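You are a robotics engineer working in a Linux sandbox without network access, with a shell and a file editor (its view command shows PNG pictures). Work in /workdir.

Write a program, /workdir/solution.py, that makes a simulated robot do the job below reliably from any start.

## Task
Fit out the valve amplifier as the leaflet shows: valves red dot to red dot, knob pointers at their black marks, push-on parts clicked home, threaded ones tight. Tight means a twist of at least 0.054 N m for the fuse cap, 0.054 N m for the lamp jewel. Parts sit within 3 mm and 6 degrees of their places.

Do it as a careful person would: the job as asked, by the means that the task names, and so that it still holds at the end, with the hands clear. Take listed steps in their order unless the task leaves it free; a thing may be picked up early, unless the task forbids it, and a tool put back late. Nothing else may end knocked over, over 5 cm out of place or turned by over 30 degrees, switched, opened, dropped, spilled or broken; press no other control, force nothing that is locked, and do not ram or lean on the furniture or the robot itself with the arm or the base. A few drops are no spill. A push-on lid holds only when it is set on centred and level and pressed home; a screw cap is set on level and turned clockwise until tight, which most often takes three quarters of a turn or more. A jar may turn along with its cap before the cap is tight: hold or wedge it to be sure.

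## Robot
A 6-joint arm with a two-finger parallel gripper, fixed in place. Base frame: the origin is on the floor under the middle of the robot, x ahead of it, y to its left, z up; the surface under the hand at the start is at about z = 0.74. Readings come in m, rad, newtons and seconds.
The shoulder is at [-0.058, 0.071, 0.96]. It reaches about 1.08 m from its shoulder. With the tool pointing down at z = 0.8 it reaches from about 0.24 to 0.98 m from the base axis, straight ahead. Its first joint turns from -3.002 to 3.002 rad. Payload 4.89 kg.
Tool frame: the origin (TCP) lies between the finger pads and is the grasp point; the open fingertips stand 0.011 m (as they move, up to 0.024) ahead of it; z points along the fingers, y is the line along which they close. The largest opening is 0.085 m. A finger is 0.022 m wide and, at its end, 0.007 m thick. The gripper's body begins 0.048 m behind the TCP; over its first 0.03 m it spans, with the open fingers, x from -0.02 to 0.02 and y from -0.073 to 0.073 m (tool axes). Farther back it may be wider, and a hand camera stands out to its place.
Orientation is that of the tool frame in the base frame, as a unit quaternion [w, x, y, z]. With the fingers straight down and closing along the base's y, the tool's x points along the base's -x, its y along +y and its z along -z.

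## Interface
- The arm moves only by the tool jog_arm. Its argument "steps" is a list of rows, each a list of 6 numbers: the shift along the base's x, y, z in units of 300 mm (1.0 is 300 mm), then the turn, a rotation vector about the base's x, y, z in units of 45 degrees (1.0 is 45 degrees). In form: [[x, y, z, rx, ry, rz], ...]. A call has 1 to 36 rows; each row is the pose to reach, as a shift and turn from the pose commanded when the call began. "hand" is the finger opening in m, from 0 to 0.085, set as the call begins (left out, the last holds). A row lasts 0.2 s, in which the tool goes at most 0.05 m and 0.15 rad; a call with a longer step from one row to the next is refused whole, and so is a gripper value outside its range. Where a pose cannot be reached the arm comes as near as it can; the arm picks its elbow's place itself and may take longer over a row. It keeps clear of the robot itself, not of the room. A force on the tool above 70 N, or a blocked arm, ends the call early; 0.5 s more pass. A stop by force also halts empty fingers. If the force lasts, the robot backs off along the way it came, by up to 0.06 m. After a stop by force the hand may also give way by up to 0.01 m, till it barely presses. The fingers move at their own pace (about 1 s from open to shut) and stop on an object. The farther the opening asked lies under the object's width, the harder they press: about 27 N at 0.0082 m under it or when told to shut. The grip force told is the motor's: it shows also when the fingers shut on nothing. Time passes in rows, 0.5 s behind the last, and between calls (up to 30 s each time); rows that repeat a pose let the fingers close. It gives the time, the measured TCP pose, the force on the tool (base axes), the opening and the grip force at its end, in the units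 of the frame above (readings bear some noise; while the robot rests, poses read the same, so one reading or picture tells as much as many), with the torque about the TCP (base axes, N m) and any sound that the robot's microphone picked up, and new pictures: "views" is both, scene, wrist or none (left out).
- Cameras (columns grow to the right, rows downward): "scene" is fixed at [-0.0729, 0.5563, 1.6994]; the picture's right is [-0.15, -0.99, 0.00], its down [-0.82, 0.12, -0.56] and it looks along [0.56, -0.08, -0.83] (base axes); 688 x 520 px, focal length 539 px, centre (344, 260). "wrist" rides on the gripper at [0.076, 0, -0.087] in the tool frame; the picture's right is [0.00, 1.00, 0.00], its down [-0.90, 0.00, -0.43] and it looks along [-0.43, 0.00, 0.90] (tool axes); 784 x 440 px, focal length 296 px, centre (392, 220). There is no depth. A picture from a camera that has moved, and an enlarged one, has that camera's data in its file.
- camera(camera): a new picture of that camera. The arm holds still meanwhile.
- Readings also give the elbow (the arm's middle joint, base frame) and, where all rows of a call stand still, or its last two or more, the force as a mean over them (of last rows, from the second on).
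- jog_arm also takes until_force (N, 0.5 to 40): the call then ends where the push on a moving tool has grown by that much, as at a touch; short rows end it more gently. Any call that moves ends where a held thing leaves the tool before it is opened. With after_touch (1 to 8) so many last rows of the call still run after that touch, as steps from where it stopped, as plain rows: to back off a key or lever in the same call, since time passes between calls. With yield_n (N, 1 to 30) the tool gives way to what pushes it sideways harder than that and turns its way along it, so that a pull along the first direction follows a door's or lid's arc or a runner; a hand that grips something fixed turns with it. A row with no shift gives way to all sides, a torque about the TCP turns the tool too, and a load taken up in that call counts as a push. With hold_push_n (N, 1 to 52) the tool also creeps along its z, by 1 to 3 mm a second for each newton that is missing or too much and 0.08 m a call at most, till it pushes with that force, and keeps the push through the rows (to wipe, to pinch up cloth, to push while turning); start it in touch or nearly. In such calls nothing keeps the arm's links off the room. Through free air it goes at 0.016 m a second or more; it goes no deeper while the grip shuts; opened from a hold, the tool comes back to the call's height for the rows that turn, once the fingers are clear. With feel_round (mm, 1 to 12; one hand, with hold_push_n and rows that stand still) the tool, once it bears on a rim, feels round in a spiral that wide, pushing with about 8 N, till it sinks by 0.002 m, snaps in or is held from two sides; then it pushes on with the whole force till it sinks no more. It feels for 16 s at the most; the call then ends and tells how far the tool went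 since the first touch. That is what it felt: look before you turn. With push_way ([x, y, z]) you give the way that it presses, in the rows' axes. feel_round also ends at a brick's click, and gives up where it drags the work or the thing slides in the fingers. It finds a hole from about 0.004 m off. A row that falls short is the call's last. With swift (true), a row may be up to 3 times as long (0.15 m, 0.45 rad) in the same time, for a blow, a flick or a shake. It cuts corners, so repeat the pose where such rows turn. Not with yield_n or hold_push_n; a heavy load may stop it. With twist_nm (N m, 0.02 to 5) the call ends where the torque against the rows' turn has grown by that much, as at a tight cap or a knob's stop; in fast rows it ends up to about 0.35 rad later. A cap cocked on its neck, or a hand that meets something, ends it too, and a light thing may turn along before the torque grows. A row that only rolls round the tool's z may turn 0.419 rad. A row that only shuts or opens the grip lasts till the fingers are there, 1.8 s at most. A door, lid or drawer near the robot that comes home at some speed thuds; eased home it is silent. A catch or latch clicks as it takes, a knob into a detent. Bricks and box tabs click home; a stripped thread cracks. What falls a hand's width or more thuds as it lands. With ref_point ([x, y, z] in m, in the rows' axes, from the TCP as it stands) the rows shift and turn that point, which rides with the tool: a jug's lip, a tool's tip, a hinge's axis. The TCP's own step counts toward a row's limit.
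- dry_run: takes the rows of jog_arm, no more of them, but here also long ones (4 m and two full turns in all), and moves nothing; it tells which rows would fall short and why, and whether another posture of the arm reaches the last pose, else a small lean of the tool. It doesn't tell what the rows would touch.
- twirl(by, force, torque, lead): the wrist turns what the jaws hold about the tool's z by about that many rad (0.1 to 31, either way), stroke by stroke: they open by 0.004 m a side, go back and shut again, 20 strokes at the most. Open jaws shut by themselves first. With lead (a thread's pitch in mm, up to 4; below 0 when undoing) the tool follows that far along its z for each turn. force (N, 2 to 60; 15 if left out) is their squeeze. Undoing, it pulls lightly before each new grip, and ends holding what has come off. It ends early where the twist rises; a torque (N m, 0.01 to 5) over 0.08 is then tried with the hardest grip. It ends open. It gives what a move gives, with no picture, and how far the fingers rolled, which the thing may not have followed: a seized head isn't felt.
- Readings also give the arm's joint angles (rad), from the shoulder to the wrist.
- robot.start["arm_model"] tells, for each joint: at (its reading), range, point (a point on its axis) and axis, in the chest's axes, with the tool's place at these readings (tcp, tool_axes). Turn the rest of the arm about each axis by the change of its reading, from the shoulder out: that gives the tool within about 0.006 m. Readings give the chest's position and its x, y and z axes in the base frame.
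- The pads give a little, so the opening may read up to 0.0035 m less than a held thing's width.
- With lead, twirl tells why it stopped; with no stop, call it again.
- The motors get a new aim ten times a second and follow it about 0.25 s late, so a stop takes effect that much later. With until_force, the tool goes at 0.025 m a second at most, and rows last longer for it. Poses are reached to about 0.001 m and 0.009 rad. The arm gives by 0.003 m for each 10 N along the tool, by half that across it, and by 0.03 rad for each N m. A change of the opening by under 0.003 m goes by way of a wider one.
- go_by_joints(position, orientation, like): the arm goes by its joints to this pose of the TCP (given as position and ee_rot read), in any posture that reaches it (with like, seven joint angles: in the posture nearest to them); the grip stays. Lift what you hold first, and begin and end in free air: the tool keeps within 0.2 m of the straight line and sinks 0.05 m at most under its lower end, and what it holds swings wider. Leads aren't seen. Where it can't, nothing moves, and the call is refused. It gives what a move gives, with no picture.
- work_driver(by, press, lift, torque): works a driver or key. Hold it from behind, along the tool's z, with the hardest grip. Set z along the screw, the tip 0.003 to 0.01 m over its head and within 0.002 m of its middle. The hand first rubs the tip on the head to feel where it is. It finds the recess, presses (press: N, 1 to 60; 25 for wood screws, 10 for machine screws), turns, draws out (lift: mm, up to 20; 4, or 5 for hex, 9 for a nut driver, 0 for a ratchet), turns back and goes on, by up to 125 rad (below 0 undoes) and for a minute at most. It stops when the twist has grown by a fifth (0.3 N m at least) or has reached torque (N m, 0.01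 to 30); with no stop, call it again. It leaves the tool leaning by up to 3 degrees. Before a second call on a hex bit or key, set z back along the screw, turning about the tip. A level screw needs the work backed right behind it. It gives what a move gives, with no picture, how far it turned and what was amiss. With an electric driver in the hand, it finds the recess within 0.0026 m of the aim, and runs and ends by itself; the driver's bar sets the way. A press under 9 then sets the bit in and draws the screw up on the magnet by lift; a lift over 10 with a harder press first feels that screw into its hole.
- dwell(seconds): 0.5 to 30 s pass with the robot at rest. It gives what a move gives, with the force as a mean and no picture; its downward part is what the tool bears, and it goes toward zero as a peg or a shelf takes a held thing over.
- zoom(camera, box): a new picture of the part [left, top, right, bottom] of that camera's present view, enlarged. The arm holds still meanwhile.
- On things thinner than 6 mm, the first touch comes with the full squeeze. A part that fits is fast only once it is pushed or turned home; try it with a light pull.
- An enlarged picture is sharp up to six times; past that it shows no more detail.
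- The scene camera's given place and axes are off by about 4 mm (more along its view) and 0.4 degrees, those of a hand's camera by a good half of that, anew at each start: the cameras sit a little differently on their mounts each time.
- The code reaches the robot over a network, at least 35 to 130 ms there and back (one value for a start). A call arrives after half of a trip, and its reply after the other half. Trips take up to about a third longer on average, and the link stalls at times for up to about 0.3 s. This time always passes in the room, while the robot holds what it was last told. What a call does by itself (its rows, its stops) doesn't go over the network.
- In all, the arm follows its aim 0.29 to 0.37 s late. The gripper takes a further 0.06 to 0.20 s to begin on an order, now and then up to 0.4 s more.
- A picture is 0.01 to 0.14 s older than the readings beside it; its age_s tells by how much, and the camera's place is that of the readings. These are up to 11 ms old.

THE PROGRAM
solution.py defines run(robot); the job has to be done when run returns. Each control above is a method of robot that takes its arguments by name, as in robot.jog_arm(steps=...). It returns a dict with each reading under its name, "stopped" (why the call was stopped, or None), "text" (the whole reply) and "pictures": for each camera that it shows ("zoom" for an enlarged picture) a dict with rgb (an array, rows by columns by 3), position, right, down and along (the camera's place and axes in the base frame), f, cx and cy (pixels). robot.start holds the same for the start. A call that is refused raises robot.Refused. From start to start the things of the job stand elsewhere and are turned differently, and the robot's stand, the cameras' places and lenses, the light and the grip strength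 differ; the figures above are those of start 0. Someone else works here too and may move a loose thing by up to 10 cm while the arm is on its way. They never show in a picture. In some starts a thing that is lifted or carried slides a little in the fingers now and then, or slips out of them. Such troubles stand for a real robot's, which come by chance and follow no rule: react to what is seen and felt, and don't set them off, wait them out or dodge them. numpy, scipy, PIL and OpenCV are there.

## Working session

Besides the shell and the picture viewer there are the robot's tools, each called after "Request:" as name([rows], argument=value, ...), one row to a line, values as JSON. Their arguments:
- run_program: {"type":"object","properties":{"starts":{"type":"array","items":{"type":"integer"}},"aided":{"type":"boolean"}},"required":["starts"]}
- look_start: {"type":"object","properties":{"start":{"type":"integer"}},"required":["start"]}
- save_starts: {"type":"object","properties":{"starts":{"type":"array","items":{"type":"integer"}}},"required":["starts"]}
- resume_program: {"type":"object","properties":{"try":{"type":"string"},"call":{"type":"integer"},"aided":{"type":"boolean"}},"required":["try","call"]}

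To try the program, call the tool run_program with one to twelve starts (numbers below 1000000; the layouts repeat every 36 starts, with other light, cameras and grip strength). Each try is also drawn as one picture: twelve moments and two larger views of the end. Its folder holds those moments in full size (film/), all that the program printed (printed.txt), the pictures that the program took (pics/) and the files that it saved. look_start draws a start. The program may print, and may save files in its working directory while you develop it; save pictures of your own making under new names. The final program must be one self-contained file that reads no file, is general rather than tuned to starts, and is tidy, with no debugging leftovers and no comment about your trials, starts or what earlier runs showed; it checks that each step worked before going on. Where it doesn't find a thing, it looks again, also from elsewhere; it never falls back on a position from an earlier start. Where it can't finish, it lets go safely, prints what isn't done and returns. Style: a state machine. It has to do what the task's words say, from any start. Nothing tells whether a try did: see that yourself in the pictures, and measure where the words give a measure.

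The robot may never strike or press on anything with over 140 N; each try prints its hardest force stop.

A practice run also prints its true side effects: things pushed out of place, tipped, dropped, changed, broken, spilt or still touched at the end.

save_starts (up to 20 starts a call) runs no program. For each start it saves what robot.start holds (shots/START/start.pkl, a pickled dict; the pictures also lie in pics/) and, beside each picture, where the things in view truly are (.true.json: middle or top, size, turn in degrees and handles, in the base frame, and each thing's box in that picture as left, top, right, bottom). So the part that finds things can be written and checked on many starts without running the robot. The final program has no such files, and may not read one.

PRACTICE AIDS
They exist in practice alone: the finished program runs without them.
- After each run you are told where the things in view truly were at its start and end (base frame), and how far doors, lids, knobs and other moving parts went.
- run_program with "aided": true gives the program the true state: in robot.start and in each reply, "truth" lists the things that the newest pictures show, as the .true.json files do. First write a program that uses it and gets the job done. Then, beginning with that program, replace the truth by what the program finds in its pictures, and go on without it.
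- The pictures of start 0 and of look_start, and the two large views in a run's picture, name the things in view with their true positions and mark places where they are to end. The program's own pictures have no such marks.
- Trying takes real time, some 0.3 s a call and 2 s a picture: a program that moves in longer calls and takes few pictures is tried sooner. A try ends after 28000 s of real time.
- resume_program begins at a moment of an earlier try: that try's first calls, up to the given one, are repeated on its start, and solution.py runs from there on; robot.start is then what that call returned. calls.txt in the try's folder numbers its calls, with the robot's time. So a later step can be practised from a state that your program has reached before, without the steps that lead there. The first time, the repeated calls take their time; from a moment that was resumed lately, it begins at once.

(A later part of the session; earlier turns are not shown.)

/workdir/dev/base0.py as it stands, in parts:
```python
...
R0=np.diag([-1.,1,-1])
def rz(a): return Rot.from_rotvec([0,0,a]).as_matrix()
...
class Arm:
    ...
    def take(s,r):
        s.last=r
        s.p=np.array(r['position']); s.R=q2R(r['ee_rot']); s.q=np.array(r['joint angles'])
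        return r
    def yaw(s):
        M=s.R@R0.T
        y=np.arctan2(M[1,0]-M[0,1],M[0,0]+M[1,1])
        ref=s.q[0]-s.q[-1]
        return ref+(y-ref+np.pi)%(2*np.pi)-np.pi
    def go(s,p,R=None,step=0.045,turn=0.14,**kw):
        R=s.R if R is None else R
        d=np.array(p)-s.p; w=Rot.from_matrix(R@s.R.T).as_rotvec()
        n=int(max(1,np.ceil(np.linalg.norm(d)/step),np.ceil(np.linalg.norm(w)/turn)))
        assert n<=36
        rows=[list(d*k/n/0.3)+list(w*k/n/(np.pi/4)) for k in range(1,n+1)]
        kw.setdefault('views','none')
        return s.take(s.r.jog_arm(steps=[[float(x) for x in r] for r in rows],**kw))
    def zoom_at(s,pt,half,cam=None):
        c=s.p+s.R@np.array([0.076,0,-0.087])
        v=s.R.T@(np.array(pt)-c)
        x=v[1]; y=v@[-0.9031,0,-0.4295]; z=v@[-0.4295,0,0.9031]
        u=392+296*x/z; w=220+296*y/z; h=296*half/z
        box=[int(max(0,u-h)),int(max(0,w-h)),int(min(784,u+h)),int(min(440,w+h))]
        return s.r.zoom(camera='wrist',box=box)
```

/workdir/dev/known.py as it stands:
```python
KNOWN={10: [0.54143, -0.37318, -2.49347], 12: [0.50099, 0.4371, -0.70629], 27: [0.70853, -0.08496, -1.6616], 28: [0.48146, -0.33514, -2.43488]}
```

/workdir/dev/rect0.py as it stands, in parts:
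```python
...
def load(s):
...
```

View /workdir/view/a.png

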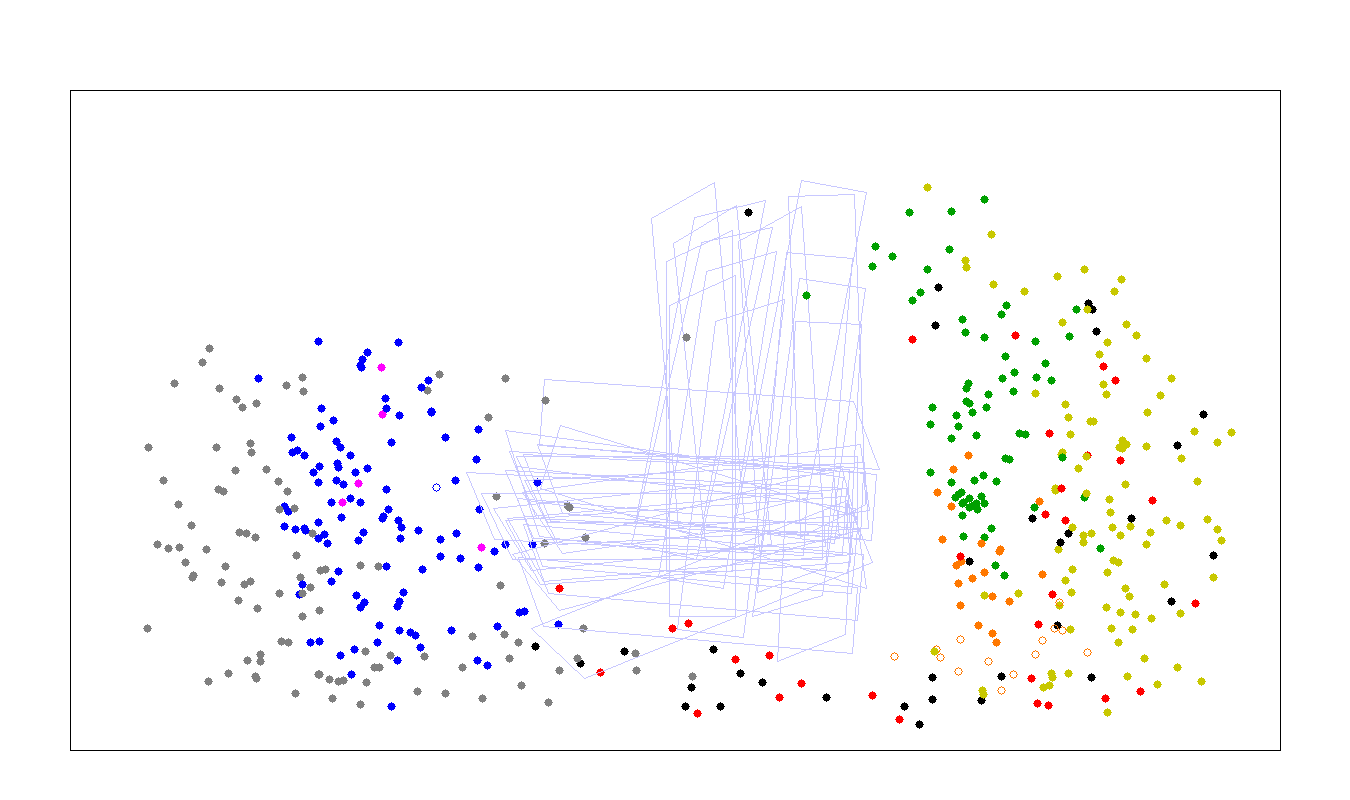

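```bash
cd /workdir
cat > dev/exp2.py <<'E'
LOG=open('log.txt','w')
def L(*a): print(*a,file=LOG,flush=True)
def extra(r):
    skip=('time','position','ee_rot','force','ft_torque','grip_width','gripper_force','joint angles','elbow','chest','joints allow')
    return ' | '.join(l for l in r['text'].split('\n') if not l.startswith(skip))
def wrap(a): return (a+np.pi)%(2*np.pi)-np.pi
def tip(w): return 0.024-0.05715*(1-np.sqrt(1-(w/2/0.05715-0.09)**2))
def run(robot):
    a=Arm(robot)
    things=robot.start['truth']
    ch=[t for t in things if t['name']=='amplifier chassis'][0]
    cx,cy,cyaw=min(KNOWN.values(),key=lambda k:np.hypot(k[0]-ch['centre'][0],k[1]-ch['centre'][1]))
    O=np.array([cx,cy,0.797])
    def site(x,y): return O+rz(cyaw)@np.array([x,y,0])/1000
    def fine(p,R,n=3):
        for k in range(n):
            if k and np.linalg.norm((np.array(p)-a.p)[:2])<0.0003: break
            a.go(p,R)
    def st(tag,ref):
        r=a.last
        L(tag,np.round((a.p-ref)*1000,1),'yaw %.2f'%a.yaw(),'F',r['force'],'T',r['ft_torque'],'w',r['grip_width'],r['gripper_force'],r['stopped'],extra(r))
    def lift(z): a.go([a.p[0],a.p[1],z])
    def travel(p,y):
        y0=a.yaw(); p0=a.p.copy(); p=np.array([p[0],p[1],a.p[2]])
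        n=2 if abs(y-y0)>2.5 else 1
        for k in range(1,n+1): a.go(p0+(p-p0)*k/n,rz(y0+(y-y0)*k/n)@R0)
    def of(n): return [t for t in things if t['name']==n and t['tilt']<5]
    if abs(cx-0.541)<0.01:
        S=robot.start['pictures']['scene']; out=[]
        Rc=np.array([S['right'],S['down'],S['along']]).T
        lift(1.15)
        P=np.array([0.6,-0.1,1.1]); d=P+[0,0,0.1]-S['position']; d/=np.linalg.norm(d)
        az=np.arctan2(d[1],d[0]); el=np.arcsin(-d[2])
        Rf=rz(az)@Rot.from_rotvec([0,el,0]).as_matrix()@R0
        for R,w in ((Rf,0.085),(Rf,0.04),(Rf,0.012),(Rf@rz(-np.pi/2),0.03)):
            a.go(P,R,hand=w); a.go(P,R); a.go(P,R)
            q=(a.p-a.R[:,2]*0.1-S['position'])@Rc; u=q[0]/q[2]*S['f']+S['cx']; v=q[1]/q[2]*S['f']+S['cy']; h=0.16*S['f']/q[2]
            z=robot.zoom(camera='scene',box=[int(u-h),int(v-h),int(u+h),int(v+h)])
            out.append((z['pictures']['zoom'],a.p,a.R,w))
        pickle.dump(out,open('hand.pkl','wb'))
        a.go([0.5,-0.3,1.1],rz(-0.7)@R0,hand=0)
        c=np.array([0.563,-0.388,0]); T=rz(-np.pi/4)
        for n,pos in ((T[:,0],[0.22,-0.2,0.98]),(T[:,0],[0.22,-0.35,0.98]),(-T[:,1],[0.1,-0.42,0.98]),(-T[:,1],[-0.15,-0.42,0.98])):
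            R=rz(np.arctan2(n[1],n[0]))@Rot.from_rotvec([0,-0.9,0]).as_matrix()@R0
            p=c+T@pos
            a.go(p-n*0.05,R); a.go(p+n*0.2,R,until_force=3); st('wall',c); L('tip',(a.p+a.R[:,2]*0.0245-c)@T); a.go(p-n*0.05,R)
        a.go([0.5,-0.3,1.1],rz(-0.7)@R0)
        for r in (0.9,0.92,0.93,0.95):
            d=np.array([0.06+r,0,0.82])-a.p; w=Rot.from_matrix(R0@a.R.T).as_rotvec()
            L(r,robot.dry_run(steps=[[float(x) for x in list(d/0.3)+list(w/(np.pi/4))]])['text'])
        return
    for name,x,wid,grip,top in (('fuse cap',75,0.018,0.008,0.0215),('lamp jewel',150,0.02,0.003,0.014)):
        t=of(name)[0]; L('=====',t); c=np.array(t['centre']); y=np.arctan2(c[1],c[0])
        if np.hypot(c[0]-0.06,c[1])>0.915: continue
        lift(1.0); travel(c,y); R=rz(y)@R0
        g=np.array([c[0],c[1],0.74+grip+tip(wid)])
        a.go(g+[0,0,0.04],R,hand=wid+0.016); fine(g,R); a.go(a.p,a.R,hand=0); st('grip',g)
        lift(1.0); dst=site(x,-67.1); y=np.arctan2(dst[1],dst[0]); travel(dst,y-0*0.8); R=a.R
        a.zoom_at(a.p+a.R@[0,0,0.015],0.03)
        base=dst+[0,0,grip+tip(wid)]; R=rz(y)@R0
        fine(base+[0,0,top+0.003],R,5)
        a.go(base-[0,0,0.002],R,until_force=4,step=0.002); st('touch',base)
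        for k in range(6):
            for j in range(6):
                a.take(robot.jog_arm(steps=[[0,0,0,0,0,-0.12/(np.pi/4)*i] for i in (1,2,3,3,3,3)],views='none',hold_push_n=4,twist_nm=0.12)); st('turn',base)
                if a.last['stopped']: break
            a.take(robot.dwell(seconds=2)); st('dwell',base)
            r=a.zoom_at(a.p+a.R@[0,0,0.015],0.03)
            L([ (t['name'],t['centre'],t['yaw'],t['tilt'],t['foot_top_z']) for t in r['truth'] if np.hypot(*(np.array(t['centre'])-base)[:2])<0.02])
            a.go(a.p,a.R,hand=wid+0.008)
            if j<5: break
            p=np.array([base[0],base[1],a.p[2]]); a.go(p,R); a.go(p,R,hand=0); st('regrip',base)
        lift(1.0)
E
cat dev/base0.py dev/known.py dev/exp2.py > solution.py
```

```text
(no output)
```

Request:
run_program(starts=[10,12], aided=true)

```text
start 10: the program ran to its end; ended at 68 s after 35 calls; force stops 0; side effects: none; picture: runs/009_start10/film.png
truly, at the start (base frame, m): amplifier chassis middle [0.541, -0.374, 0.805], turned -143.0 degrees; glass fuse middle [0.725, -0.143, 0.76], turned -129.0 degrees; small valve middle [0.611, -0.053, 0.779], turned -104.0 degrees; valve shield middle [0.834, -0.16, 0.769], turned 38.0 degrees; small valve middle [0.69, -0.115, 0.779], turned 14.0 degrees; valve shield middle [0.732, -0.011, 0.769], turned -128.0 degrees; small valve middle [0.73, -0.191, 0.766], turned -26.0 degrees; valve shield middle [0.806, -0.009, 0.769], turned -131.0 degrees; output valve middle [0.387, -0.587, 0.788], turned -164.0 degrees; output valve middle [0.432, -0.63, 0.788], turned -89.0 degrees; rectifier valve middle [0.206, -0.434, 0.756], turned -27.0 degrees; pointer knob middle [0.292, -0.614, 0.748], turned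 -81.0 degrees; pointer knob middle [0.187, -0.684, 0.748], turned -49.0 degrees; pointer knob middle [0.409, -0.726, 0.748], turned 0.0 degrees; fuse cap middle [0.282, -0.486, 0.751], turned 44.0 degrees; lamp jewel middle [0.423, -0.265, 0.749], turned 147.0 degrees
truly, at the end (base frame, m): amplifier chassis middle [0.541, -0.374, 0.805], turned -143.0 degrees; glass fuse middle [0.725, -0.143, 0.76], turned -129.0 degrees; small valve middle [0.611, -0.053, 0.779], turned -104.0 degrees; valve shield middle [0.834, -0.16, 0.769], turned 38.0 degrees; small valve middle [0.69, -0.115, 0.779], turned 14.0 degrees; valve shield middle [0.732, -0.011, 0.769], turned -128.0 degrees; small valve middle [0.73, -0.191, 0.766], turned -26.0 degrees; valve shield middle [0.806, -0.009, 0.769], turned -131.0 degrees; output valve middle [0.387, -0.587, 0.788], turned -164.0 degrees; output valve middle [0.432, -0.63, 0.788], turned -89.0 degrees; rectifier valve middle [0.206, -0.434, 0.756], turned -27.0 degrees; pointer knob middle [0.292, -0.614, 0.748], turned -81.0 degrees; pointer knob middle [0.187, -0.684, 0.748], turned -49.0 degrees; pointer knob middle [0.409, -0.726, 0.748], turned 0.0 degrees; fuse cap middle [0.282, -0.486, 0.751], turned 44.0 degrees; lamp jewel middle [0.423, -0.265, 0.749], turned 147.0 degrees

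start 12: the program ran to its end; ended at 191 s after 106 calls; force stops 0; side effects: none; picture: runs/009_start12/film.png
truly, at the start (base frame, m): amplifier chassis middle [0.501, 0.437, 0.805], turned -40.0 degrees; small valve middle [0.237, 0.658, 0.766], turned 66.0 degrees; valve shield middle [0.197, 0.54, 0.769], turned -147.0 degrees; small valve middle [0.286, 0.648, 0.779], turned -87.0 degrees; valve shield middle [0.125, 0.558, 0.769], turned 21.0 degrees; small valve middle [0.371, 0.67, 0.766], turned -166.0 degrees; valve shield middle [0.232, 0.767, 0.769], turned 74.0 degrees; output valve middle [0.682, 0.259, 0.788], turned -75.0 degrees; output valve middle [0.785, 0.414, 0.782], turned 172.0 degrees; rectifier valve middle [0.638, 0.215, 0.797], turned -30.0 degrees; pointer knob middle [0.704, 0.061, 0.748], turned 160.0 degrees; pointer knob middle [0.773, 0.2, 0.748], turned 141.0 degrees; pointer knob middle [0.857, 0.477, 0.748], turned -167.0 degrees; fuse cap middle [0.31, 0.434, 0.751], turned 127.0 degrees; lamp jewel middle [0.853, 0.232, 0.749], turned -49.0 degrees
truly, at the end (base frame, m): amplifier chassis middle [0.492, 0.432, 0.805], turned -43.0 degrees; small valve middle [0.237, 0.658, 0.766], turned 66.0 degrees; valve shield middle [0.197, 0.54, 0.769], turned -147.0 degrees; small valve middle [0.286, 0.648, 0.779], turned -87.0 degrees; valve shield middle [0.125, 0.558, 0.769], turned 21.0 degrees; small valve middle [0.371, 0.67, 0.766], turned -166.0 degrees; valve shield middle [0.232, 0.767, 0.769], turned 74.0 degrees; output valve middle [0.682, 0.259, 0.788], turned -75.0 degrees; output valve middle [0.785, 0.414, 0.782], turned 172.0 degrees; rectifier valve middle [0.638, 0.215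, 0.797], turned -30.0 degrees; pointer knob middle [0.704, 0.061, 0.748], turned 160.0 degrees; pointer knob middle [0.773, 0.2, 0.748], turned 141.0 degrees; pointer knob middle [0.857, 0.477, 0.748], turned -167.0 degrees; fuse cap middle [0.5, 0.331, 0.824], turned 70.0 degrees; lamp jewel middle [0.575, 0.285, 0.807], turned -87.0 degrees; valve holder middle [0.682, 0.259, 0.753], turned -45.0 degrees
```

```bash
cd /workdir; sed 's/  */ /g' runs/009_start10/log.txt | cut -c1-330; sed 's/  */ /g; s/None//' runs/009_start12/log.txt | cut -c1-280
```

```text
wall [ 72.7 -354.3 979.7] yaw -0.78 F [-0.4, 0.9, 0.4] T [0.02, 0.01, -0.01] w 0.0 27.7 stopped in row 4: the force on the tool changed by as much as was asked; the commanded pose now lies on the row's line, as far along as the tool got stopped in row 4: the force on the tool changed by as much as was asked; the commanded pose n
tip [ 0.32117479 -0.19912002 0.96453211]
wall [ -34. -461.5 981.6] yaw -0.79 F [0.4, 0.7, -0.3] T [0.0, 0.01, -0.01] w 0.0 27.8 stopped in row 4: the force on the tool changed by as much as was asked; the commanded pose now lies on the row's line, as far along as the tool got stopped in row 4: the force on the tool changed by as much as was asked; the commanded pose no
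tip [ 0.32141649 -0.35028498 0.96629154]
wall [-318.7 -456.7 979. ] yaw -2.36 F [1.4, 0.9, -1.1] T [0.03, 0.02, -0.02] w 0.0 28.4 stopped in row 5: the force on the tool changed by as much as was asked; the commanded pose now lies on the row's line, as far along as the tool got stopped in row 5: the force on the tool changed by as much as was asked; the commanded pose 
tip [ 0.09765052 -0.56739965 0.96366737]
wall [-492.8 -282.4 980.7] yaw -2.36 F [0.6, 0.9, -0.2] T [-0.01, 0.02, 0.0] w 0.0 27.0 stopped in row 5: the force on the tool changed by as much as was asked; the commanded pose now lies on the row's line, as far along as the tool got stopped in row 5: the force on the tool changed by as much as was asked; the commanded pose n
tip [-0.14886494 -0.56737659 0.96551618]
0.9 every row is in reach
0.92 every row is in reach
0.93 would fall short: row 1 (row 1: joint 3 at its end (1 is at the shoulder); short by 0.013 m and 0.017 rad; no clear posture reaches the last pose from here; it does with the tool turned by [0.367, -0.367, 0.0] rad about the base axes)
0.95 would fall short: row 1 (row 1: joint 3 at its end (1 is at the shoulder); short by 0.039 m and 0.035 rad; no clear posture reaches the last pose from here; it does with the tool turned by [0.0, -0.524, 0.0] rad about the base axes)
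===== {'name': 'fuse cap', 'centre': [0.31, 0.434, 0.751], 'size': [0.018, 0.018, 0.022], 'yaw': 127.0, 'tilt': 0, 'foot_top_z': [0.74, 0.762]}
grip [-0.2 0. 0.1] yaw 0.95 F [-0.1, -0.5, 0.3] T [0.02, 0.01, -0.01] w 0.0175 21.1  mean force: [-0.21, -0.08, 0.19]
touch [-0.1 0.5 23.2] yaw 0.57 F [-0.2, 0.0, 0.6] T [-0.02, -0.02, -0.03] w 0.0175 20.9 stopped in row 3: the force on the tool changed by as much as was asked; the commanded pose now lies on the row's line, as far along as the tool got stopped in row 3: the force on the tool cha
turn [ 0.4 0.5 23.1] yaw 0.22 F [1.2, -1.1, 4.7] T [-0.06, -0.01, 0.03] w 0.0175 20.9  mean force: [0.97, -0.52, 4.38]
turn [ 0.3 0.4 23. ] yaw -0.14 F [-1.1, -0.5, 4.2] T [-0.05, 0.02, 0.0] w 0.0175 21.0  mean force: [-0.31, -0.24, 4.03]
turn [ 0. -0.1 22.7] yaw -0.51 F [-1.0, -0.9, 5.5] T [-0.06, 0.04, 0.01] w 0.0175 20.9  mean force: [-0.31, -0.66, 4.77]
turn [ 0. 0.1 22.7] yaw -0.86 F [0.0, -0.5, 3.0] T [-0.02, 0.05, -0.01] w 0.0175 21.1  mean force: [0.1, -0.56, 3.67]
turn [-0.9 -0.1 18.4] yaw -1.23 F [-2.9, -1.1, 4.0] T [-0.05, 0.02, -0.04] w 0.0175 20.5  mean force: [-1.48, -1.21, 1.82]
turn [-0.8 -0.1 18.3] yaw -1.58 F [-1.6, -0.8, 4.7] T [-0.02, 0.04, 0.02] w 0.0175 21.0  mean force: [-1.42, -1.26, 4.06]
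dwell [-0.8 -0.3 18.2] yaw -1.58 F [-1.3, -2.2, 4.4] T [-0.01, 0.02, 0.04] w 0.0175 20.6  mean force: [-1.19, -1.56, 4.71]
[('fuse cap', [0.514, 0.337, 0.826], -17.0, 0, [0.815, 0.837])]
regrip [ 0.1 -0.1 18.2] yaw 0.58 F [2.3, 1.1, -0.5] T [0.01, -0.02, 0.04] w 0.0175 21.4  
turn [ 0.1 -0.3 18.1] yaw 0.22 F [1.9, -1.3, 4.5] T [0.03, 0.06, 0.0] w 0.0175 21.1  mean force: [2.4, -0.98, 4.2]
turn [ 0.2 -0.6 18. ] yaw -0.14 F [1.6, -0.7, 4.1] T [0.04, 0.0, -0.02] w 0.0175 21.0  mean force: [1.9, -1.05, 4.04]
turn [ 0.1 -1.1 18. ] yaw -0.50 F [2.3, -2.1, 2.3] T [0.03, -0.04, -0.04] w 0.0175 20.9  mean force: [2.54, -0.94, 3.2]
turn [ 0. -1.3 18. ] yaw -0.86 F [0.8, -4.4, 4.8] T [-0.05, 0.05, 0.01] w 0.0175 20.7  mean force: [1.19, -4.04, 4.04]
turn [-0.3 -1.5 17.9] yaw -1.22 F [1.1, -3.2, 4.2] T [-0.06, -0.01, 0.03] w 0.0175 21.4  mean force: [1.14, -3.86, 4.47]
turn [-0.6 -1.6 18. ] yaw -1.58 F [0.6, -3.6, 5.6] T [-0.01, -0.01, -0.01] w 0.0175 21.0  mean force: [1.14, -3.96, 4.52]
dwell [-0.6 -1.7 17.8] yaw -1.58 F [1.3, -4.7, 4.4] T [0.03, 0.02, 0.0] w 0.0175 20.0  mean force: [1.28, -4.19, 4.6]
[('fuse cap', [0.514, 0.337, 0.825], -142.0, 0, [0.815, 0.836])]
regrip [ 1. 0.2 17.5] yaw 0.58 F [2.5, 0.3, 0.1] T [-0.03, 0.0, 0.01] w 0.0178 20.3  
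turn [ 1. -0.3 17.3] yaw 0.23 F [3.3, -0.4, 3.4] T [-0.07, -0.01, 0.0] w 0.0178 20.8  mean force: [2.31, -1.53, 4.31]
turn [ 1.1 -0.8 17.3] yaw -0.14 F [1.7, -4.1, 4.0] T [0.0, -0.03, -0.03] w 0.0178 20.4  mean force: [1.71, -2.5, 4.27]
turn [ 0.9 -1.6 17.3] yaw -0.50 F [2.2, -2.7, 3.9] T [-0.04, -0.01, 0.04] w 0.0178 21.0  mean force: [1.85, -3.65, 4.16]
turn [ 0.6 -2. 17.2] yaw -0.86 F [0.1, -7.2, 6.3] T [-0.01, 0.0, -0.03] w 0.0178 20.7  mean force: [0.92, -6.58, 4.58]
turn [ 0.2 -2.4 17.5] yaw -1.22 F [-1.2, -6.3, 6.2] T [-0.16, 0.02, -0.03] w 0.0178 20.6  mean force: [-0.82, -6.24, 4.83]
turn [-0.5 -2.4 17.2] yaw -1.58 F [-2.3, -5.8, 6.0] T [-0.14, 0.01, 0.0] w 0.0178 21.0  mean force: [-2.56, -6.04, 4.64]
dwell [-0.5 -2.2 17.1] yaw -1.58 F [-2.0, -5.9, 6.0] T [-0.09, 0.04, -0.04] w 0.0178 20.8  mean force: [-2.28, -5.89, 5.36]
[('fuse cap', [0.514, 0.337, 0.825], 97.0, 0, [0.814, 0.836])]
regrip [ 0.8 0.2 16.4] yaw 0.58 F [6.9, 2.1, -0.2] T [0.03, -0.05, 0.01] w 0.0175 20.7  
turn [ 1.3 -0.1 16.4] yaw 0.22 F [4.5, -1.2, 3.1] T [-0.07, -0.06, 0.06] w 0.0175 20.5  mean force: [3.19, -0.95, 4.29]
turn [ 1.4 -0.8 16.3] yaw -0.14 F [3.0, -3.1, 5.7] T [-0.05, 0.02, -0.01] w 0.0175 20.3  mean force: [3.64, -2.97, 4.81]
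turn [ 1.1 -1.6 16.4] yaw -0.50 F [2.7, -4.6, 3.8] T [-0.02, -0.02, -0.01] w 0.0175 20.8  mean force: [3.1, -4.3, 3.41]
turn [ 0.7 -2.1 16.3] yaw -0.86 F [-0.4, -5.5, 4.8] T [-0.07, 0.05, 0.04] w 0.0175 20.2  mean force: [0.24, -6.18, 4.61]
turn [ 0. -2.6 16.1] yaw -1.22 F [1.2, -6.0, 4.3] T [-0.08, 0.02, 0.04] w 0.017 21.2  mean force: [0.46, -6.74, 4.36]
turn [-0.6 -2.8 16. ] yaw -1.58 F [-2.1, -7.6, 4.3] T [-0.05, 0.05, 0.01] w 0.017 21.1  mean force: [-2.56, -9.02, 4.16]
dwell [-0.6 -3. 15.9] yaw -1.58 F [-1.7, -8.6, 4.0] T [-0.07, 0.03, 0.02] w 0.017 20.6  mean force: [-2.48, -9.36, 3.58]
[('fuse cap', [0.514, 0.337, 0.825], -34.0, 0, [0.814, 0.836])]
regrip [ 1. 0.5 15.3] yaw 0.58 F [2.6, 0.4, 0.6] T [0.01, -0.01, -0.01] w 0.0175 20.6  
turn [ 1.4 -0.2 15.2] yaw 0.22 F [1.5, -0.6, 3.2] T [0.03, 0.0, -0.01] w 0.0175 20.4  mean force: [1.9, -0.85, 4.48]
turn [ 1.7 -0.9 15.1] yaw -0.14 F [2.1, -3.3, 4.1] T [-0.04, 0.0, 0.01] w 0.0175 20.2  mean force: [1.23, -3.97, 4.36]
turn [ 1.5 -1.6 15.2] yaw -0.50 F [1.5, -6.7, 2.9] T [-0.08, 0.03, 0.03] w 0.0175 21.1  mean force: [2.22, -7.14, 3.82]
turn [ 1. -2.2 14.9] yaw -0.86 F [1.5, -9.5, 3.3] T [-0.12, 0.05, 0.0] w 0.0175 20.8  mean force: [0.33, -8.16, 3.47]
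turn [ 0.2 -2.6 14.9] yaw -1.22 F [0.2, -9.1, 2.2] T [-0.09, 0.02, 0.02] w 0.0175 21.2  mean force: [-0.35, -9.84, 3.51]
turn [-0.5 -2.8 14.7] yaw -1.58 F [-2.9, -8.5, 4.1] T [-0.11, 0.01, 0.0] w 0.0175 20.8  mean force: [-3.71, -9.09, 3.78]
dwell [-0.5 -2.8 14.6] yaw -1.58 F [-3.6, -9.6, 4.2] T [-0.11, 0.08, 0.01] w 0.0175 21.1  mean force: [-3.6, -9.26, 3.54]
[('fuse cap', [0.514, 0.337, 0.824], -161.0, 0, [0.814, 0.835])]
regrip [ 0.8 0.6 14.8] yaw 0.58 F [5.7, -1.3, 0.2] T [0.0, -0.03, 0.02] w 0.0174 20.7  
turn [ 1.2 -0.2 14.7] yaw 0.22 F [4.8, -4.5, 3.0] T [-0.03, -0.03, 0.01] w 0.0174 20.8  mean force: [4.38, -2.76, 3.33]
turn [ 1.3 -0.8 14.7] yaw -0.14 F [3.6, -3.2, 4.8] T [-0.05, -0.05, 0.01] w 0.0174 20.9  mean force: [4.21, -4.29, 4.23]
turn [ 1.3 -1.6 14.7] yaw -0.51 F [3.4, -7.6, 3.4] T [-0.12, -0.05, -0.02] w 0.0173 21.1  mean force: [3.07, -7.15, 4.02]
turn [ 0.7 -2.1 14.4] yaw -0.86 F [3.6, -6.6, 4.3] T [-0.02, -0.06, 0.02] w 0.0173 21.3  mean force: [2.76, -7.42, 4.44]
turn [-0.1 -2.5 14.4] yaw -1.22 F [1.5, -9.3, 2.7] T [-0.08, 0.03, 0.04] w 0.0173 20.9  mean force: [0.25, -9.18, 3.21]
turn [-0.7 -2.9 14.4] yaw -1.58 F [-3.2, -8.9, 5.4] T [-0.03, 0.08, 0.05] w 0.0173 20.8  mean force: [-1.08, -8.82, 4.7]
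dwell [-0.7 -3.1 14.3] yaw -1.58 F [-2.7, -9.5, 6.4] T [-0.06, 0.05, 0.0] w 0.0173 21.2  mean force: [-2.67, -9.36, 5.62]
[('fuse cap', [0.514, 0.337, 0.824], 78.0, 1, [0.813, 0.835])]
regrip [ 1.3 0.6 13.5] yaw 0.58 F [4.9, 0.2, -0.1] T [0.02, -0.01, -0.01] w 0.0175 21.1  
===== {'name': 'lamp jewel', 'centre': [0.853, 0.232, 0.749], 'size': [0.02, 0.02, 0.017], 'yaw': -49.0, 'tilt': 0, 'foot_top_z': [0.74, 0.757]}
grip [0.2 0.4 0.2] yaw 0.27 F [-0.1, -0.2, -0.9] T [0.0, -0.03, -0.02] w 0.0199 21.0  mean force: [0.15, 0.02, 0.13]
touch [0. 0.1 5.2] yaw 0.46 F [-0.1, 0.6, -0.6] T [0.02, 0.0, -0.02] w 0.0199 20.9 stopped in row 8: the force on the tool changed by as much as was asked; the commanded pose now lies on the row's line, as far along as the tool got stopped in row 8: the force on the tool changed 
turn [ 1.1 -0.2 3.7] yaw 0.10 F [1.1, -0.2, 2.9] T [-0.01, 0.02, 0.0] w 0.0199 21.0  mean force: [1.48, -0.93, 3.09]
turn [ 2.6 -1.7 3.3] yaw -0.26 F [5.3, -4.9, 4.6] T [-0.19, -0.09, 0.12] w 0.0199 20.9  mean force: [6.02, -5.04, 3.34]
turn [ 5. -4.6 3.4] yaw -0.53 F [1.1, -0.5, 0.5] T [-0.02, 0.0, 0.05] w 0.0194 21.0 stopped in row 4: the torque grew by the amount asked; the commanded pose is now the measured one stopped in row 4: the torque grew by the amount asked; the commanded pose is now the measured one
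dwell [ 5. -4.6 3.4] yaw -0.53 F [0.5, -0.7, 0.7] T [-0.01, -0.03, 0.0] w 0.0194 20.5  mean force: [0.47, -0.08, 0.31]
[('lamp jewel', [0.577, 0.284, 0.809], -88.0, 14, [0.798, 0.821])]
```

```bash
cd /workdir
cat > dev/hand0.py <<'E'
import pickle,numpy as np,cv2
D=pickle.load(open('runs/009_start10/hand.pkl','rb'))
out=[]
for i,(p,P,R,w) in enumerate(D):
    Rc=np.array([p['right'],p['down'],p['along']]).T
    k=3
    a,z=np.meshgrid(np.arange(-90 if i<3 else -60,90 if i<3 else 130,1/k),np.arange(-270,40,1/k))
    X=P+(np.stack([0*a,a,z],-1) if i<3 else np.stack([a,0*a,z],-1))/1000@R.T
    q=(X-p['position'])@Rc
    im=cv2.remap(p['rgb'],(q[...,0]/q[...,2]*p['f']+p['cx']-.5).astype(np.float32),(q[...,1]/q[...,2]*p['f']+p['cy']-.5).astype(np.float32),cv2.INTER_CUBIC)[...,::-1]
    im=np.clip((im/255.)**0.6*290,0,255).astype(np.uint8)
    for t in range(-260,40,20):
        y=(t+270)*k; im[y,::4]=(0,255,255); cv2.putText(im,str(t),(0,y-2),0,0.4,(0,0,255))
    for t in range(int(a[0,0]//20+1)*20,int(a[0,-1]),20):
        x=int((t-a[0,0])*k); im[::4,x]=(0,255,255); cv2.putText(im,str(t),(x,12),0,0.4,(0,0,255))
    out.append(im)
cv2.imwrite('view/a.png',np.hstack(out))
E
python3 dev/hand0.py
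```

```text
(no output)
```

View /workdir/view/a.png

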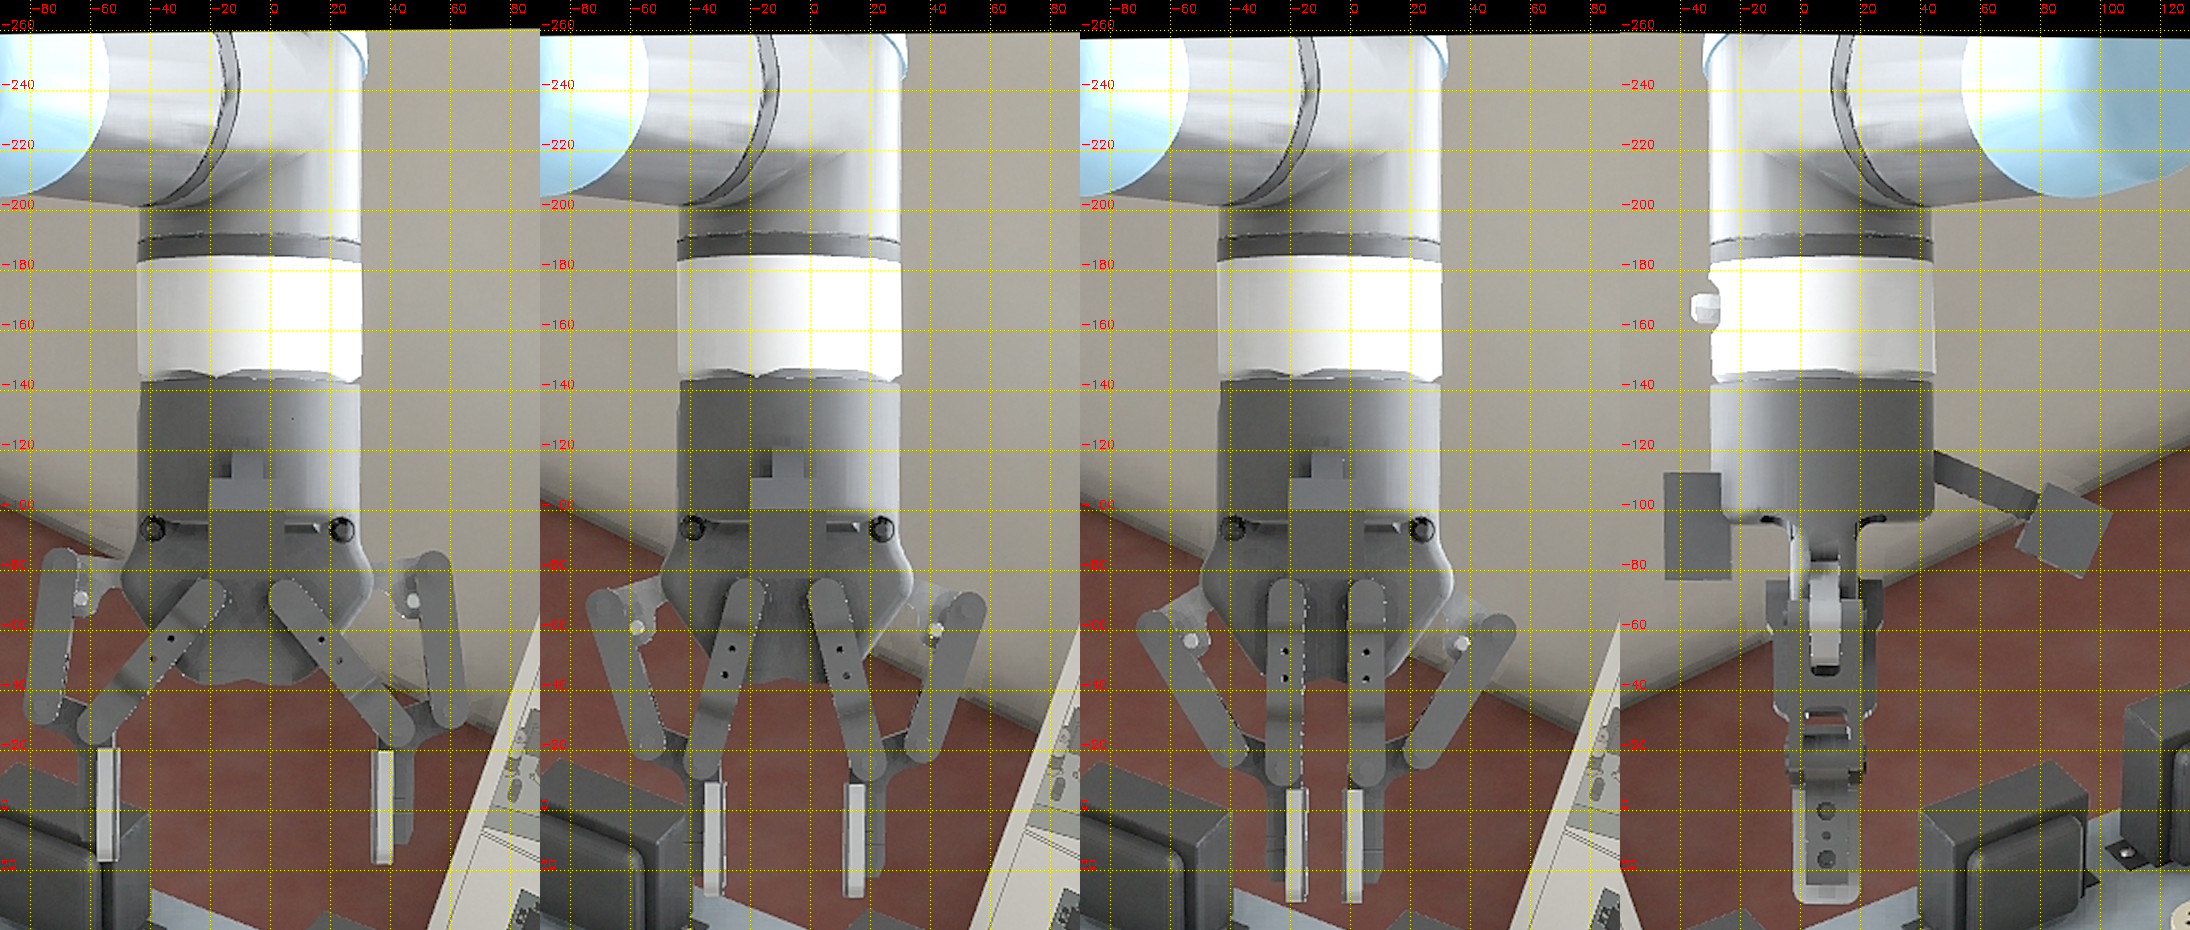

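```bash
cd /workdir
cat > dev/exp3.py <<'E'
def run(robot):
    a=Arm(robot)
    cp=a.p.copy(); cR=a.R.copy()
    out=[]
    def go(p,R,n=None,hold=0,tag='',**kw):
        nonlocal cp,cR
        d=np.array(p)-cp; w=Rot.from_matrix(R@cR.T).as_rotvec()
        n=n or int(max(1,np.ceil(np.linalg.norm(d)/0.045),np.ceil(np.linalg.norm(w)/0.14)))
        rows=[[float(x) for x in list(d*k/n/0.3)+list(w*k/n/(np.pi/4))] for k in list(range(1,n+1))+[n]*hold]
        r=a.take(robot.jog_arm(steps=rows,views='none',**kw))
        cp=np.array(p); cR=R
        out.append((tag,cp.copy(),cR.copy(),a.p.copy(),a.R.copy(),a.q.copy(),r['time']))
    P=np.array([0.62,0.25,0.95]); R=rz(0.3)@R0
    go([a.p[0],a.p[1],1.1],cR); go(P+[0,0,0.15],R)
    rng=np.random.default_rng(0)
    for k in range(10):
        go(P+rng.uniform(-0.04,0.04,3),R@rz(rng.uniform(-.3,.3)),tag='big')
    for k in range(6):
        go(P+[0,0,0.02],R,tag='up'); go(P,R,tag='down')
    for k in range(14): go(cp+[0.0002,0,0],R,tag='x')
    for k in range(14): go(cp-[0.0002,0,0],R,tag='-x')
    for k in range(14): go(cp+[0,0.0002,0],R,tag='y')
    for k in range(12): go(cp,rz(0.002)@cR,tag='rz')
    for k in range(6): go(cp,cR,tag='same')
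    for k in range(8): go(cp-[0,0,0.003],cR,n=6,tag='slowdown')
    pickle.dump(out,open('mv.pkl','wb'))
E
cat dev/base0.py dev/exp3.py > solution.py
```

```text
(no output)
```

Request:
run_program(starts=[12])

```text
start 12: the program ran to its end; ended at 105 s after 92 calls; force stops 0; side effects: none; picture: runs/010_start12/film.png
truly, at the start (base frame, m): amplifier chassis middle [0.501, 0.437, 0.805], turned -40.0 degrees; small valve middle [0.237, 0.658, 0.766], turned 66.0 degrees; valve shield middle [0.197, 0.54, 0.769], turned -147.0 degrees; small valve middle [0.286, 0.648, 0.779], turned -87.0 degrees; valve shield middle [0.125, 0.558, 0.769], turned 21.0 degrees; small valve middle [0.371, 0.67, 0.766], turned -166.0 degrees; valve shield middle [0.232, 0.767, 0.769], turned 74.0 degrees; output valve middle [0.682, 0.259, 0.788], turned -75.0 degrees; output valve middle [0.785, 0.414, 0.782], turned 172.0 degrees; rectifier valve middle [0.638, 0.215, 0.797], turned -30.0 degrees; pointer knob middle [0.704, 0.061, 0.748], turned 160.0 degrees; pointer knob middle [0.773, 0.2, 0.748], turned 141.0 degrees; pointer knob middle [0.857, 0.477, 0.748], turned -167.0 degrees; fuse cap middle [0.31, 0.434, 0.751], turned 127.0 degrees; lamp jewel middle [0.853, 0.232, 0.749], turned -49.0 degrees
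truly, at the end (base frame, m): amplifier chassis middle [0.501, 0.437, 0.805], turned -40.0 degrees; small valve middle [0.237, 0.658, 0.766], turned 66.0 degrees; valve shield middle [0.197, 0.54, 0.769], turned -147.0 degrees; small valve middle [0.286, 0.648, 0.779], turned -87.0 degrees; valve shield middle [0.125, 0.558, 0.769], turned 21.0 degrees; small valve middle [0.371, 0.67, 0.766], turned -166.0 degrees; valve shield middle [0.232, 0.767, 0.769], turned 74.0 degrees; output valve middle [0.682, 0.259, 0.788], turned -75.0 degrees; output valve middle [0.785, 0.414, 0.782], turned 172.0 degrees; rectifier valve middle [0.638, 0.215, 0.797], turned -30.0 degrees; pointer knob middle [0.704, 0.061, 0.748], turned 160.0 degrees; pointer knob middle [0.773, 0.2, 0.748], turned 141.0 degrees; pointer knob middle [0.857, 0.477, 0.748], turned -167.0 degrees; fuse cap middle [0.31, 0.434, 0.751], turned 127.0 degrees; lamp jewel middle [0.853, 0.232, 0.749], turned -49.0 degrees; valve holder middle [0.682, 0.259, 0.753], turned -45.0 degrees
```

```bash
cd /workdir; python3 - <<'E'
import pickle,numpy as np
from scipy.spatial.transform import Rotation as Rot
D=pickle.load(open('runs/010_start12/mv.pkl','rb'))
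q0=D[13][5]
for tag,cp,cR,p,R,q,t in D[2:]:
    print(tag,*('%5.1f'%x for x in (p-cp)*1000),'|',*('%3.0f'%x for x in Rot.from_matrix(R@cR.T).as_rotvec()*1000),'|',*('%d'%round(x) for x in np.delete(q-q0,2)*1000))
E
```

```text
big   0.6  -0.6  -0.2 |  -4   1   3 | -34 50 41 91 0 -330
big   1.4  -0.7  -0.1 |  -4  -2  -0 | 41 77 -126 -47 0 178
big   1.2  -0.3  -1.2 |   1  -4   3 | 51 21 -86 -62 -1 -249
big   1.5   0.0  -0.4 |   3  -3   3 | -71 14 -62 -43 -5 -269
big   0.8  -0.4   0.3 |  -2   2   1 | -7 80 -65 16 0 -54
big   1.2  -0.1   0.7 |   0  -4   5 | -43 -115 122 11 -3 40
big   0.9   0.5   0.9 |  -4  -0   5 | -19 -21 -75 -96 0 267
big   0.2   0.3   0.8 |  -4   1  -2 | 14 30 -79 -50 0 -52
big   0.1   1.5   1.2 |  -4  -1  -1 | 41 -42 55 18 0 -70
big   0.4  -0.4   1.9 |  -4   1  -1 | 49 -2 -91 -92 0 -36
up   1.1  -0.3   3.2 |  -2  -0   1 | -3 -18 -32 -48 -1 -3
down  -0.2   1.0   2.9 |  -4   1   1 | 0 0 0 0 0 0
up   0.6  -0.1   0.9 |  -4  -1   1 | -1 -18 -27 -42 0 -3
down   0.4   0.0   0.8 |  -4   1   1 | -1 3 1 4 0 -1
up   1.3  -0.3   0.9 |  -4  -1   1 | -1 -16 -28 -43 0 -3
down   0.2  -1.2   1.5 |  -4   1   1 | -3 2 3 4 0 -3
up   0.5   0.0   0.2 |  -4  -1   1 | -1 -16 -25 -40 0 -1
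down   0.5   0.0   0.8 |  -4   1   1 | -1 3 1 4 0 -1
up   1.5  -0.3   0.1 |  -4  -1   1 | -1 -14 -28 -40 0 -3
down   1.1  -0.4   0.5 |  -4   1   1 | -3 5 0 4 0 -3
up   1.3  -1.3   0.7 |  -4  -3   1 | -3 -16 -27 -40 0 -5
down   0.1   0.2   2.1 |  -4   1   1 | -1 2 0 2 0 -1
x   0.0   0.0   2.1 |  -4  -1   1 | -1 2 1 2 0 -1
x  -0.2   0.1   0.9 |  -4  -1   1 | -1 2 1 6 0 -1
x   0.7  -0.3   0.9 |  -4  -1   1 | -1 3 0 4 0 -3
x   0.5  -0.2   0.9 |  -4  -1   1 | -1 3 0 4 0 -3
x   0.4   0.1  -0.2 |  -4  -1   1 | -1 5 1 7 0 -3
x   0.2   0.1  -0.2 |  -4  -1   1 | -1 5 1 7 0 -3
x   0.0   0.1  -0.2 |  -4  -1   1 | -1 5 1 7 0 -3
x  -0.3  -0.3   1.0 |  -4  -1   1 | -1 3 0 6 0 -3
x  -0.5  -0.2   0.7 |  -4  -1   1 | -1 5 0 6 0 -3
x  -0.7  -0.2   0.8 |  -4  -1   1 | -1 5 0 6 0 -3
x   0.0  -0.4  -0.3 |  -4  -1   1 | -3 7 0 7 0 -3
x  -0.5  -0.3  -0.1 |  -4  -1   1 | -1 7 0 7 0 -3
x  -0.7  -0.3  -0.2 |  -4  -1   1 | -1 7 0 7 0 -3
x   0.2  -0.4  -0.2 |  -4  -1   1 | -3 9 -2 6 0 -3
-x   0.4  -0.4  -0.2 |  -4  -1   1 | -3 9 -2 6 0 -3
-x   0.6  -0.4  -0.2 |  -4  -1   1 | -3 9 -2 6 0 -3
-x   0.8  -0.4  -0.2 |  -4  -1   1 | -3 9 -2 6 0 -3
-x  -0.1  -0.3  -0.2 |  -4  -1   1 | -1 7 0 7 0 -3
-x   0.1  -0.3  -0.2 |  -4  -1   1 | -1 7 0 7 0 -3
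-x   0.3  -0.3  -0.2 |  -4  -1   1 | -1 7 0 7 0 -3
-x  -0.2   0.0  -0.1 |  -4  -1   1 | -1 5 1 7 0 -1
-x   0.1  -0.1  -0.3 |  -4  -1   1 | -1 5 1 7 0 -3
-x   0.3  -0.1  -0.2 |  -4  -1   1 | -1 5 1 7 0 -3
-x   0.5  -0.1  -0.2 |  -4  -1   1 | -1 5 1 7 0 -3
-x   0.7  -0.1  -0.2 |  -4  -1   1 | -1 5 1 7 0 -3
-x  -0.3  -0.9  -0.2 |  -4  -1   1 | -3 2 7 9 0 -3
-x  -0.2  -0.9  -0.2 |  -4  -1   1 | -3 2 7 9 0 -3
-x   0.1   0.1  -0.1 |  -4  -1   1 | -1 3 5 7 0 -1
y   0.1   0.0  -0.2 |  -4  -1   1 | -1 3 5 9 0 -1
y   0.1  -0.2  -0.1 |  -4  -1   1 | -1 3 5 9 0 -1
y   0.1  -0.4  -0.2 |  -4  -1   1 | -1 3 5 9 0 -1
y   0.1  -0.6  -0.1 |  -4  -1   1 | -1 3 5 9 0 -1
y   0.3  -0.1  -0.3 |  -4  -1   1 | 0 5 3 7 0 0
y   0.3  -0.3  -0.2 |  -4  -1   1 | 0 5 3 7 0 0
y   0.3  -0.5  -0.2 |  -4  -1   1 | 0 5 3 7 0 0
y   0.3  -0.7  -0.3 |  -4  -1   1 | 0 5 3 7 0 0
y   0.5   0.2  -0.1 |  -4  -1   1 | 2 5 1 7 0 2
y   0.5   0.0  -0.1 |  -4  -1   1 | 2 5 1 7 0 2
y   0.5  -0.2  -0.1 |  -4  -1   1 | 2 5 1 7 0 2
y   0.5  -0.4  -0.1 |  -4  -1   1 | 2 5 1 7 0 2
y   0.5  -0.6  -0.1 |  -4  -1   1 | 2 5 1 7 0 2
y  -0.3   0.3  -0.3 |  -4  -1   1 | 4 5 1 7 0 4
rz  -0.2   0.1  -0.4 |  -4  -1  -1 | 4 5 1 7 0 2
rz   0.8  -0.2  -0.4 |  -4  -1  -3 | 2 7 0 7 0 2
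rz   0.8  -0.1  -0.4 |  -4  -1  -5 | 2 7 0 7 0 2
rz   0.8  -0.2  -0.4 |  -4  -1   1 | 2 7 0 7 0 -7
rz   0.8  -0.2  -0.4 |  -4  -1  -1 | 2 7 0 7 0 -7
rz   0.8  -0.2  -0.4 |  -4  -1  -3 | 2 7 0 7 0 -7
rz   0.6  -0.9  -0.3 |  -4  -1  -5 | 0 5 1 7 0 -8
rz   0.0  -0.2   0.8 |  -4  -1   1 | 4 5 0 6 0 -15
rz   0.1  -0.4   0.5 |  -4  -1  -1 | 2 5 1 6 0 -15
rz   0.1  -0.4   0.5 |  -4  -1  -3 | 2 5 1 6 0 -15
rz   0.1  -0.4   0.5 |  -4  -1  -5 | 2 5 1 6 0 -15
rz   0.1  -0.4   0.5 |  -4  -1  -7 | 2 5 1 6 0 -15
same   0.1  -0.4   0.5 |  -4  -1  -7 | 2 5 1 6 0 -15
same   0.1  -0.4   0.5 |  -4  -1  -7 | 2 5 1 6 0 -15
same   0.1  -0.4   0.5 |  -4  -1  -7 | 2 5 1 6 0 -15
same   0.1  -0.4   0.5 |  -4  -1  -7 | 2 5 1 6 0 -15
same   0.1  -0.4   0.5 |  -4  -1  -7 | 2 5 1 6 0 -15
same   0.1  -0.4   0.5 |  -4  -1  -7 | 2 5 1 6 0 -15
slowdown   1.0  -1.2   0.6 |  -4  -1  -7 | 0 9 3 13 0 -17
slowdown   0.1   0.1   0.0 |  -4  -1  -7 | 4 12 8 21 0 -15
slowdown   0.3  -0.1   0.3 |  -4  -1  -7 | 4 14 12 28 0 -15
slowdown   0.2  -0.1   0.0 |  -4  -1  -7 | 4 17 17 35 0 -15
slowdown   0.2  -0.1  -0.1 |  -4  -1  -7 | 4 21 22 44 0 -15
slowdown   0.0  -0.1  -0.1 |  -4  -1  -7 | 4 24 26 51 0 -15
slowdown   0.0  -0.2  -0.3 |  -4  -1  -7 | 4 28 29 58 0 -15
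slowdown   1.0  -0.2  -0.3 |  -4  -1  -7 | 2 31 31 65 0 -15
```

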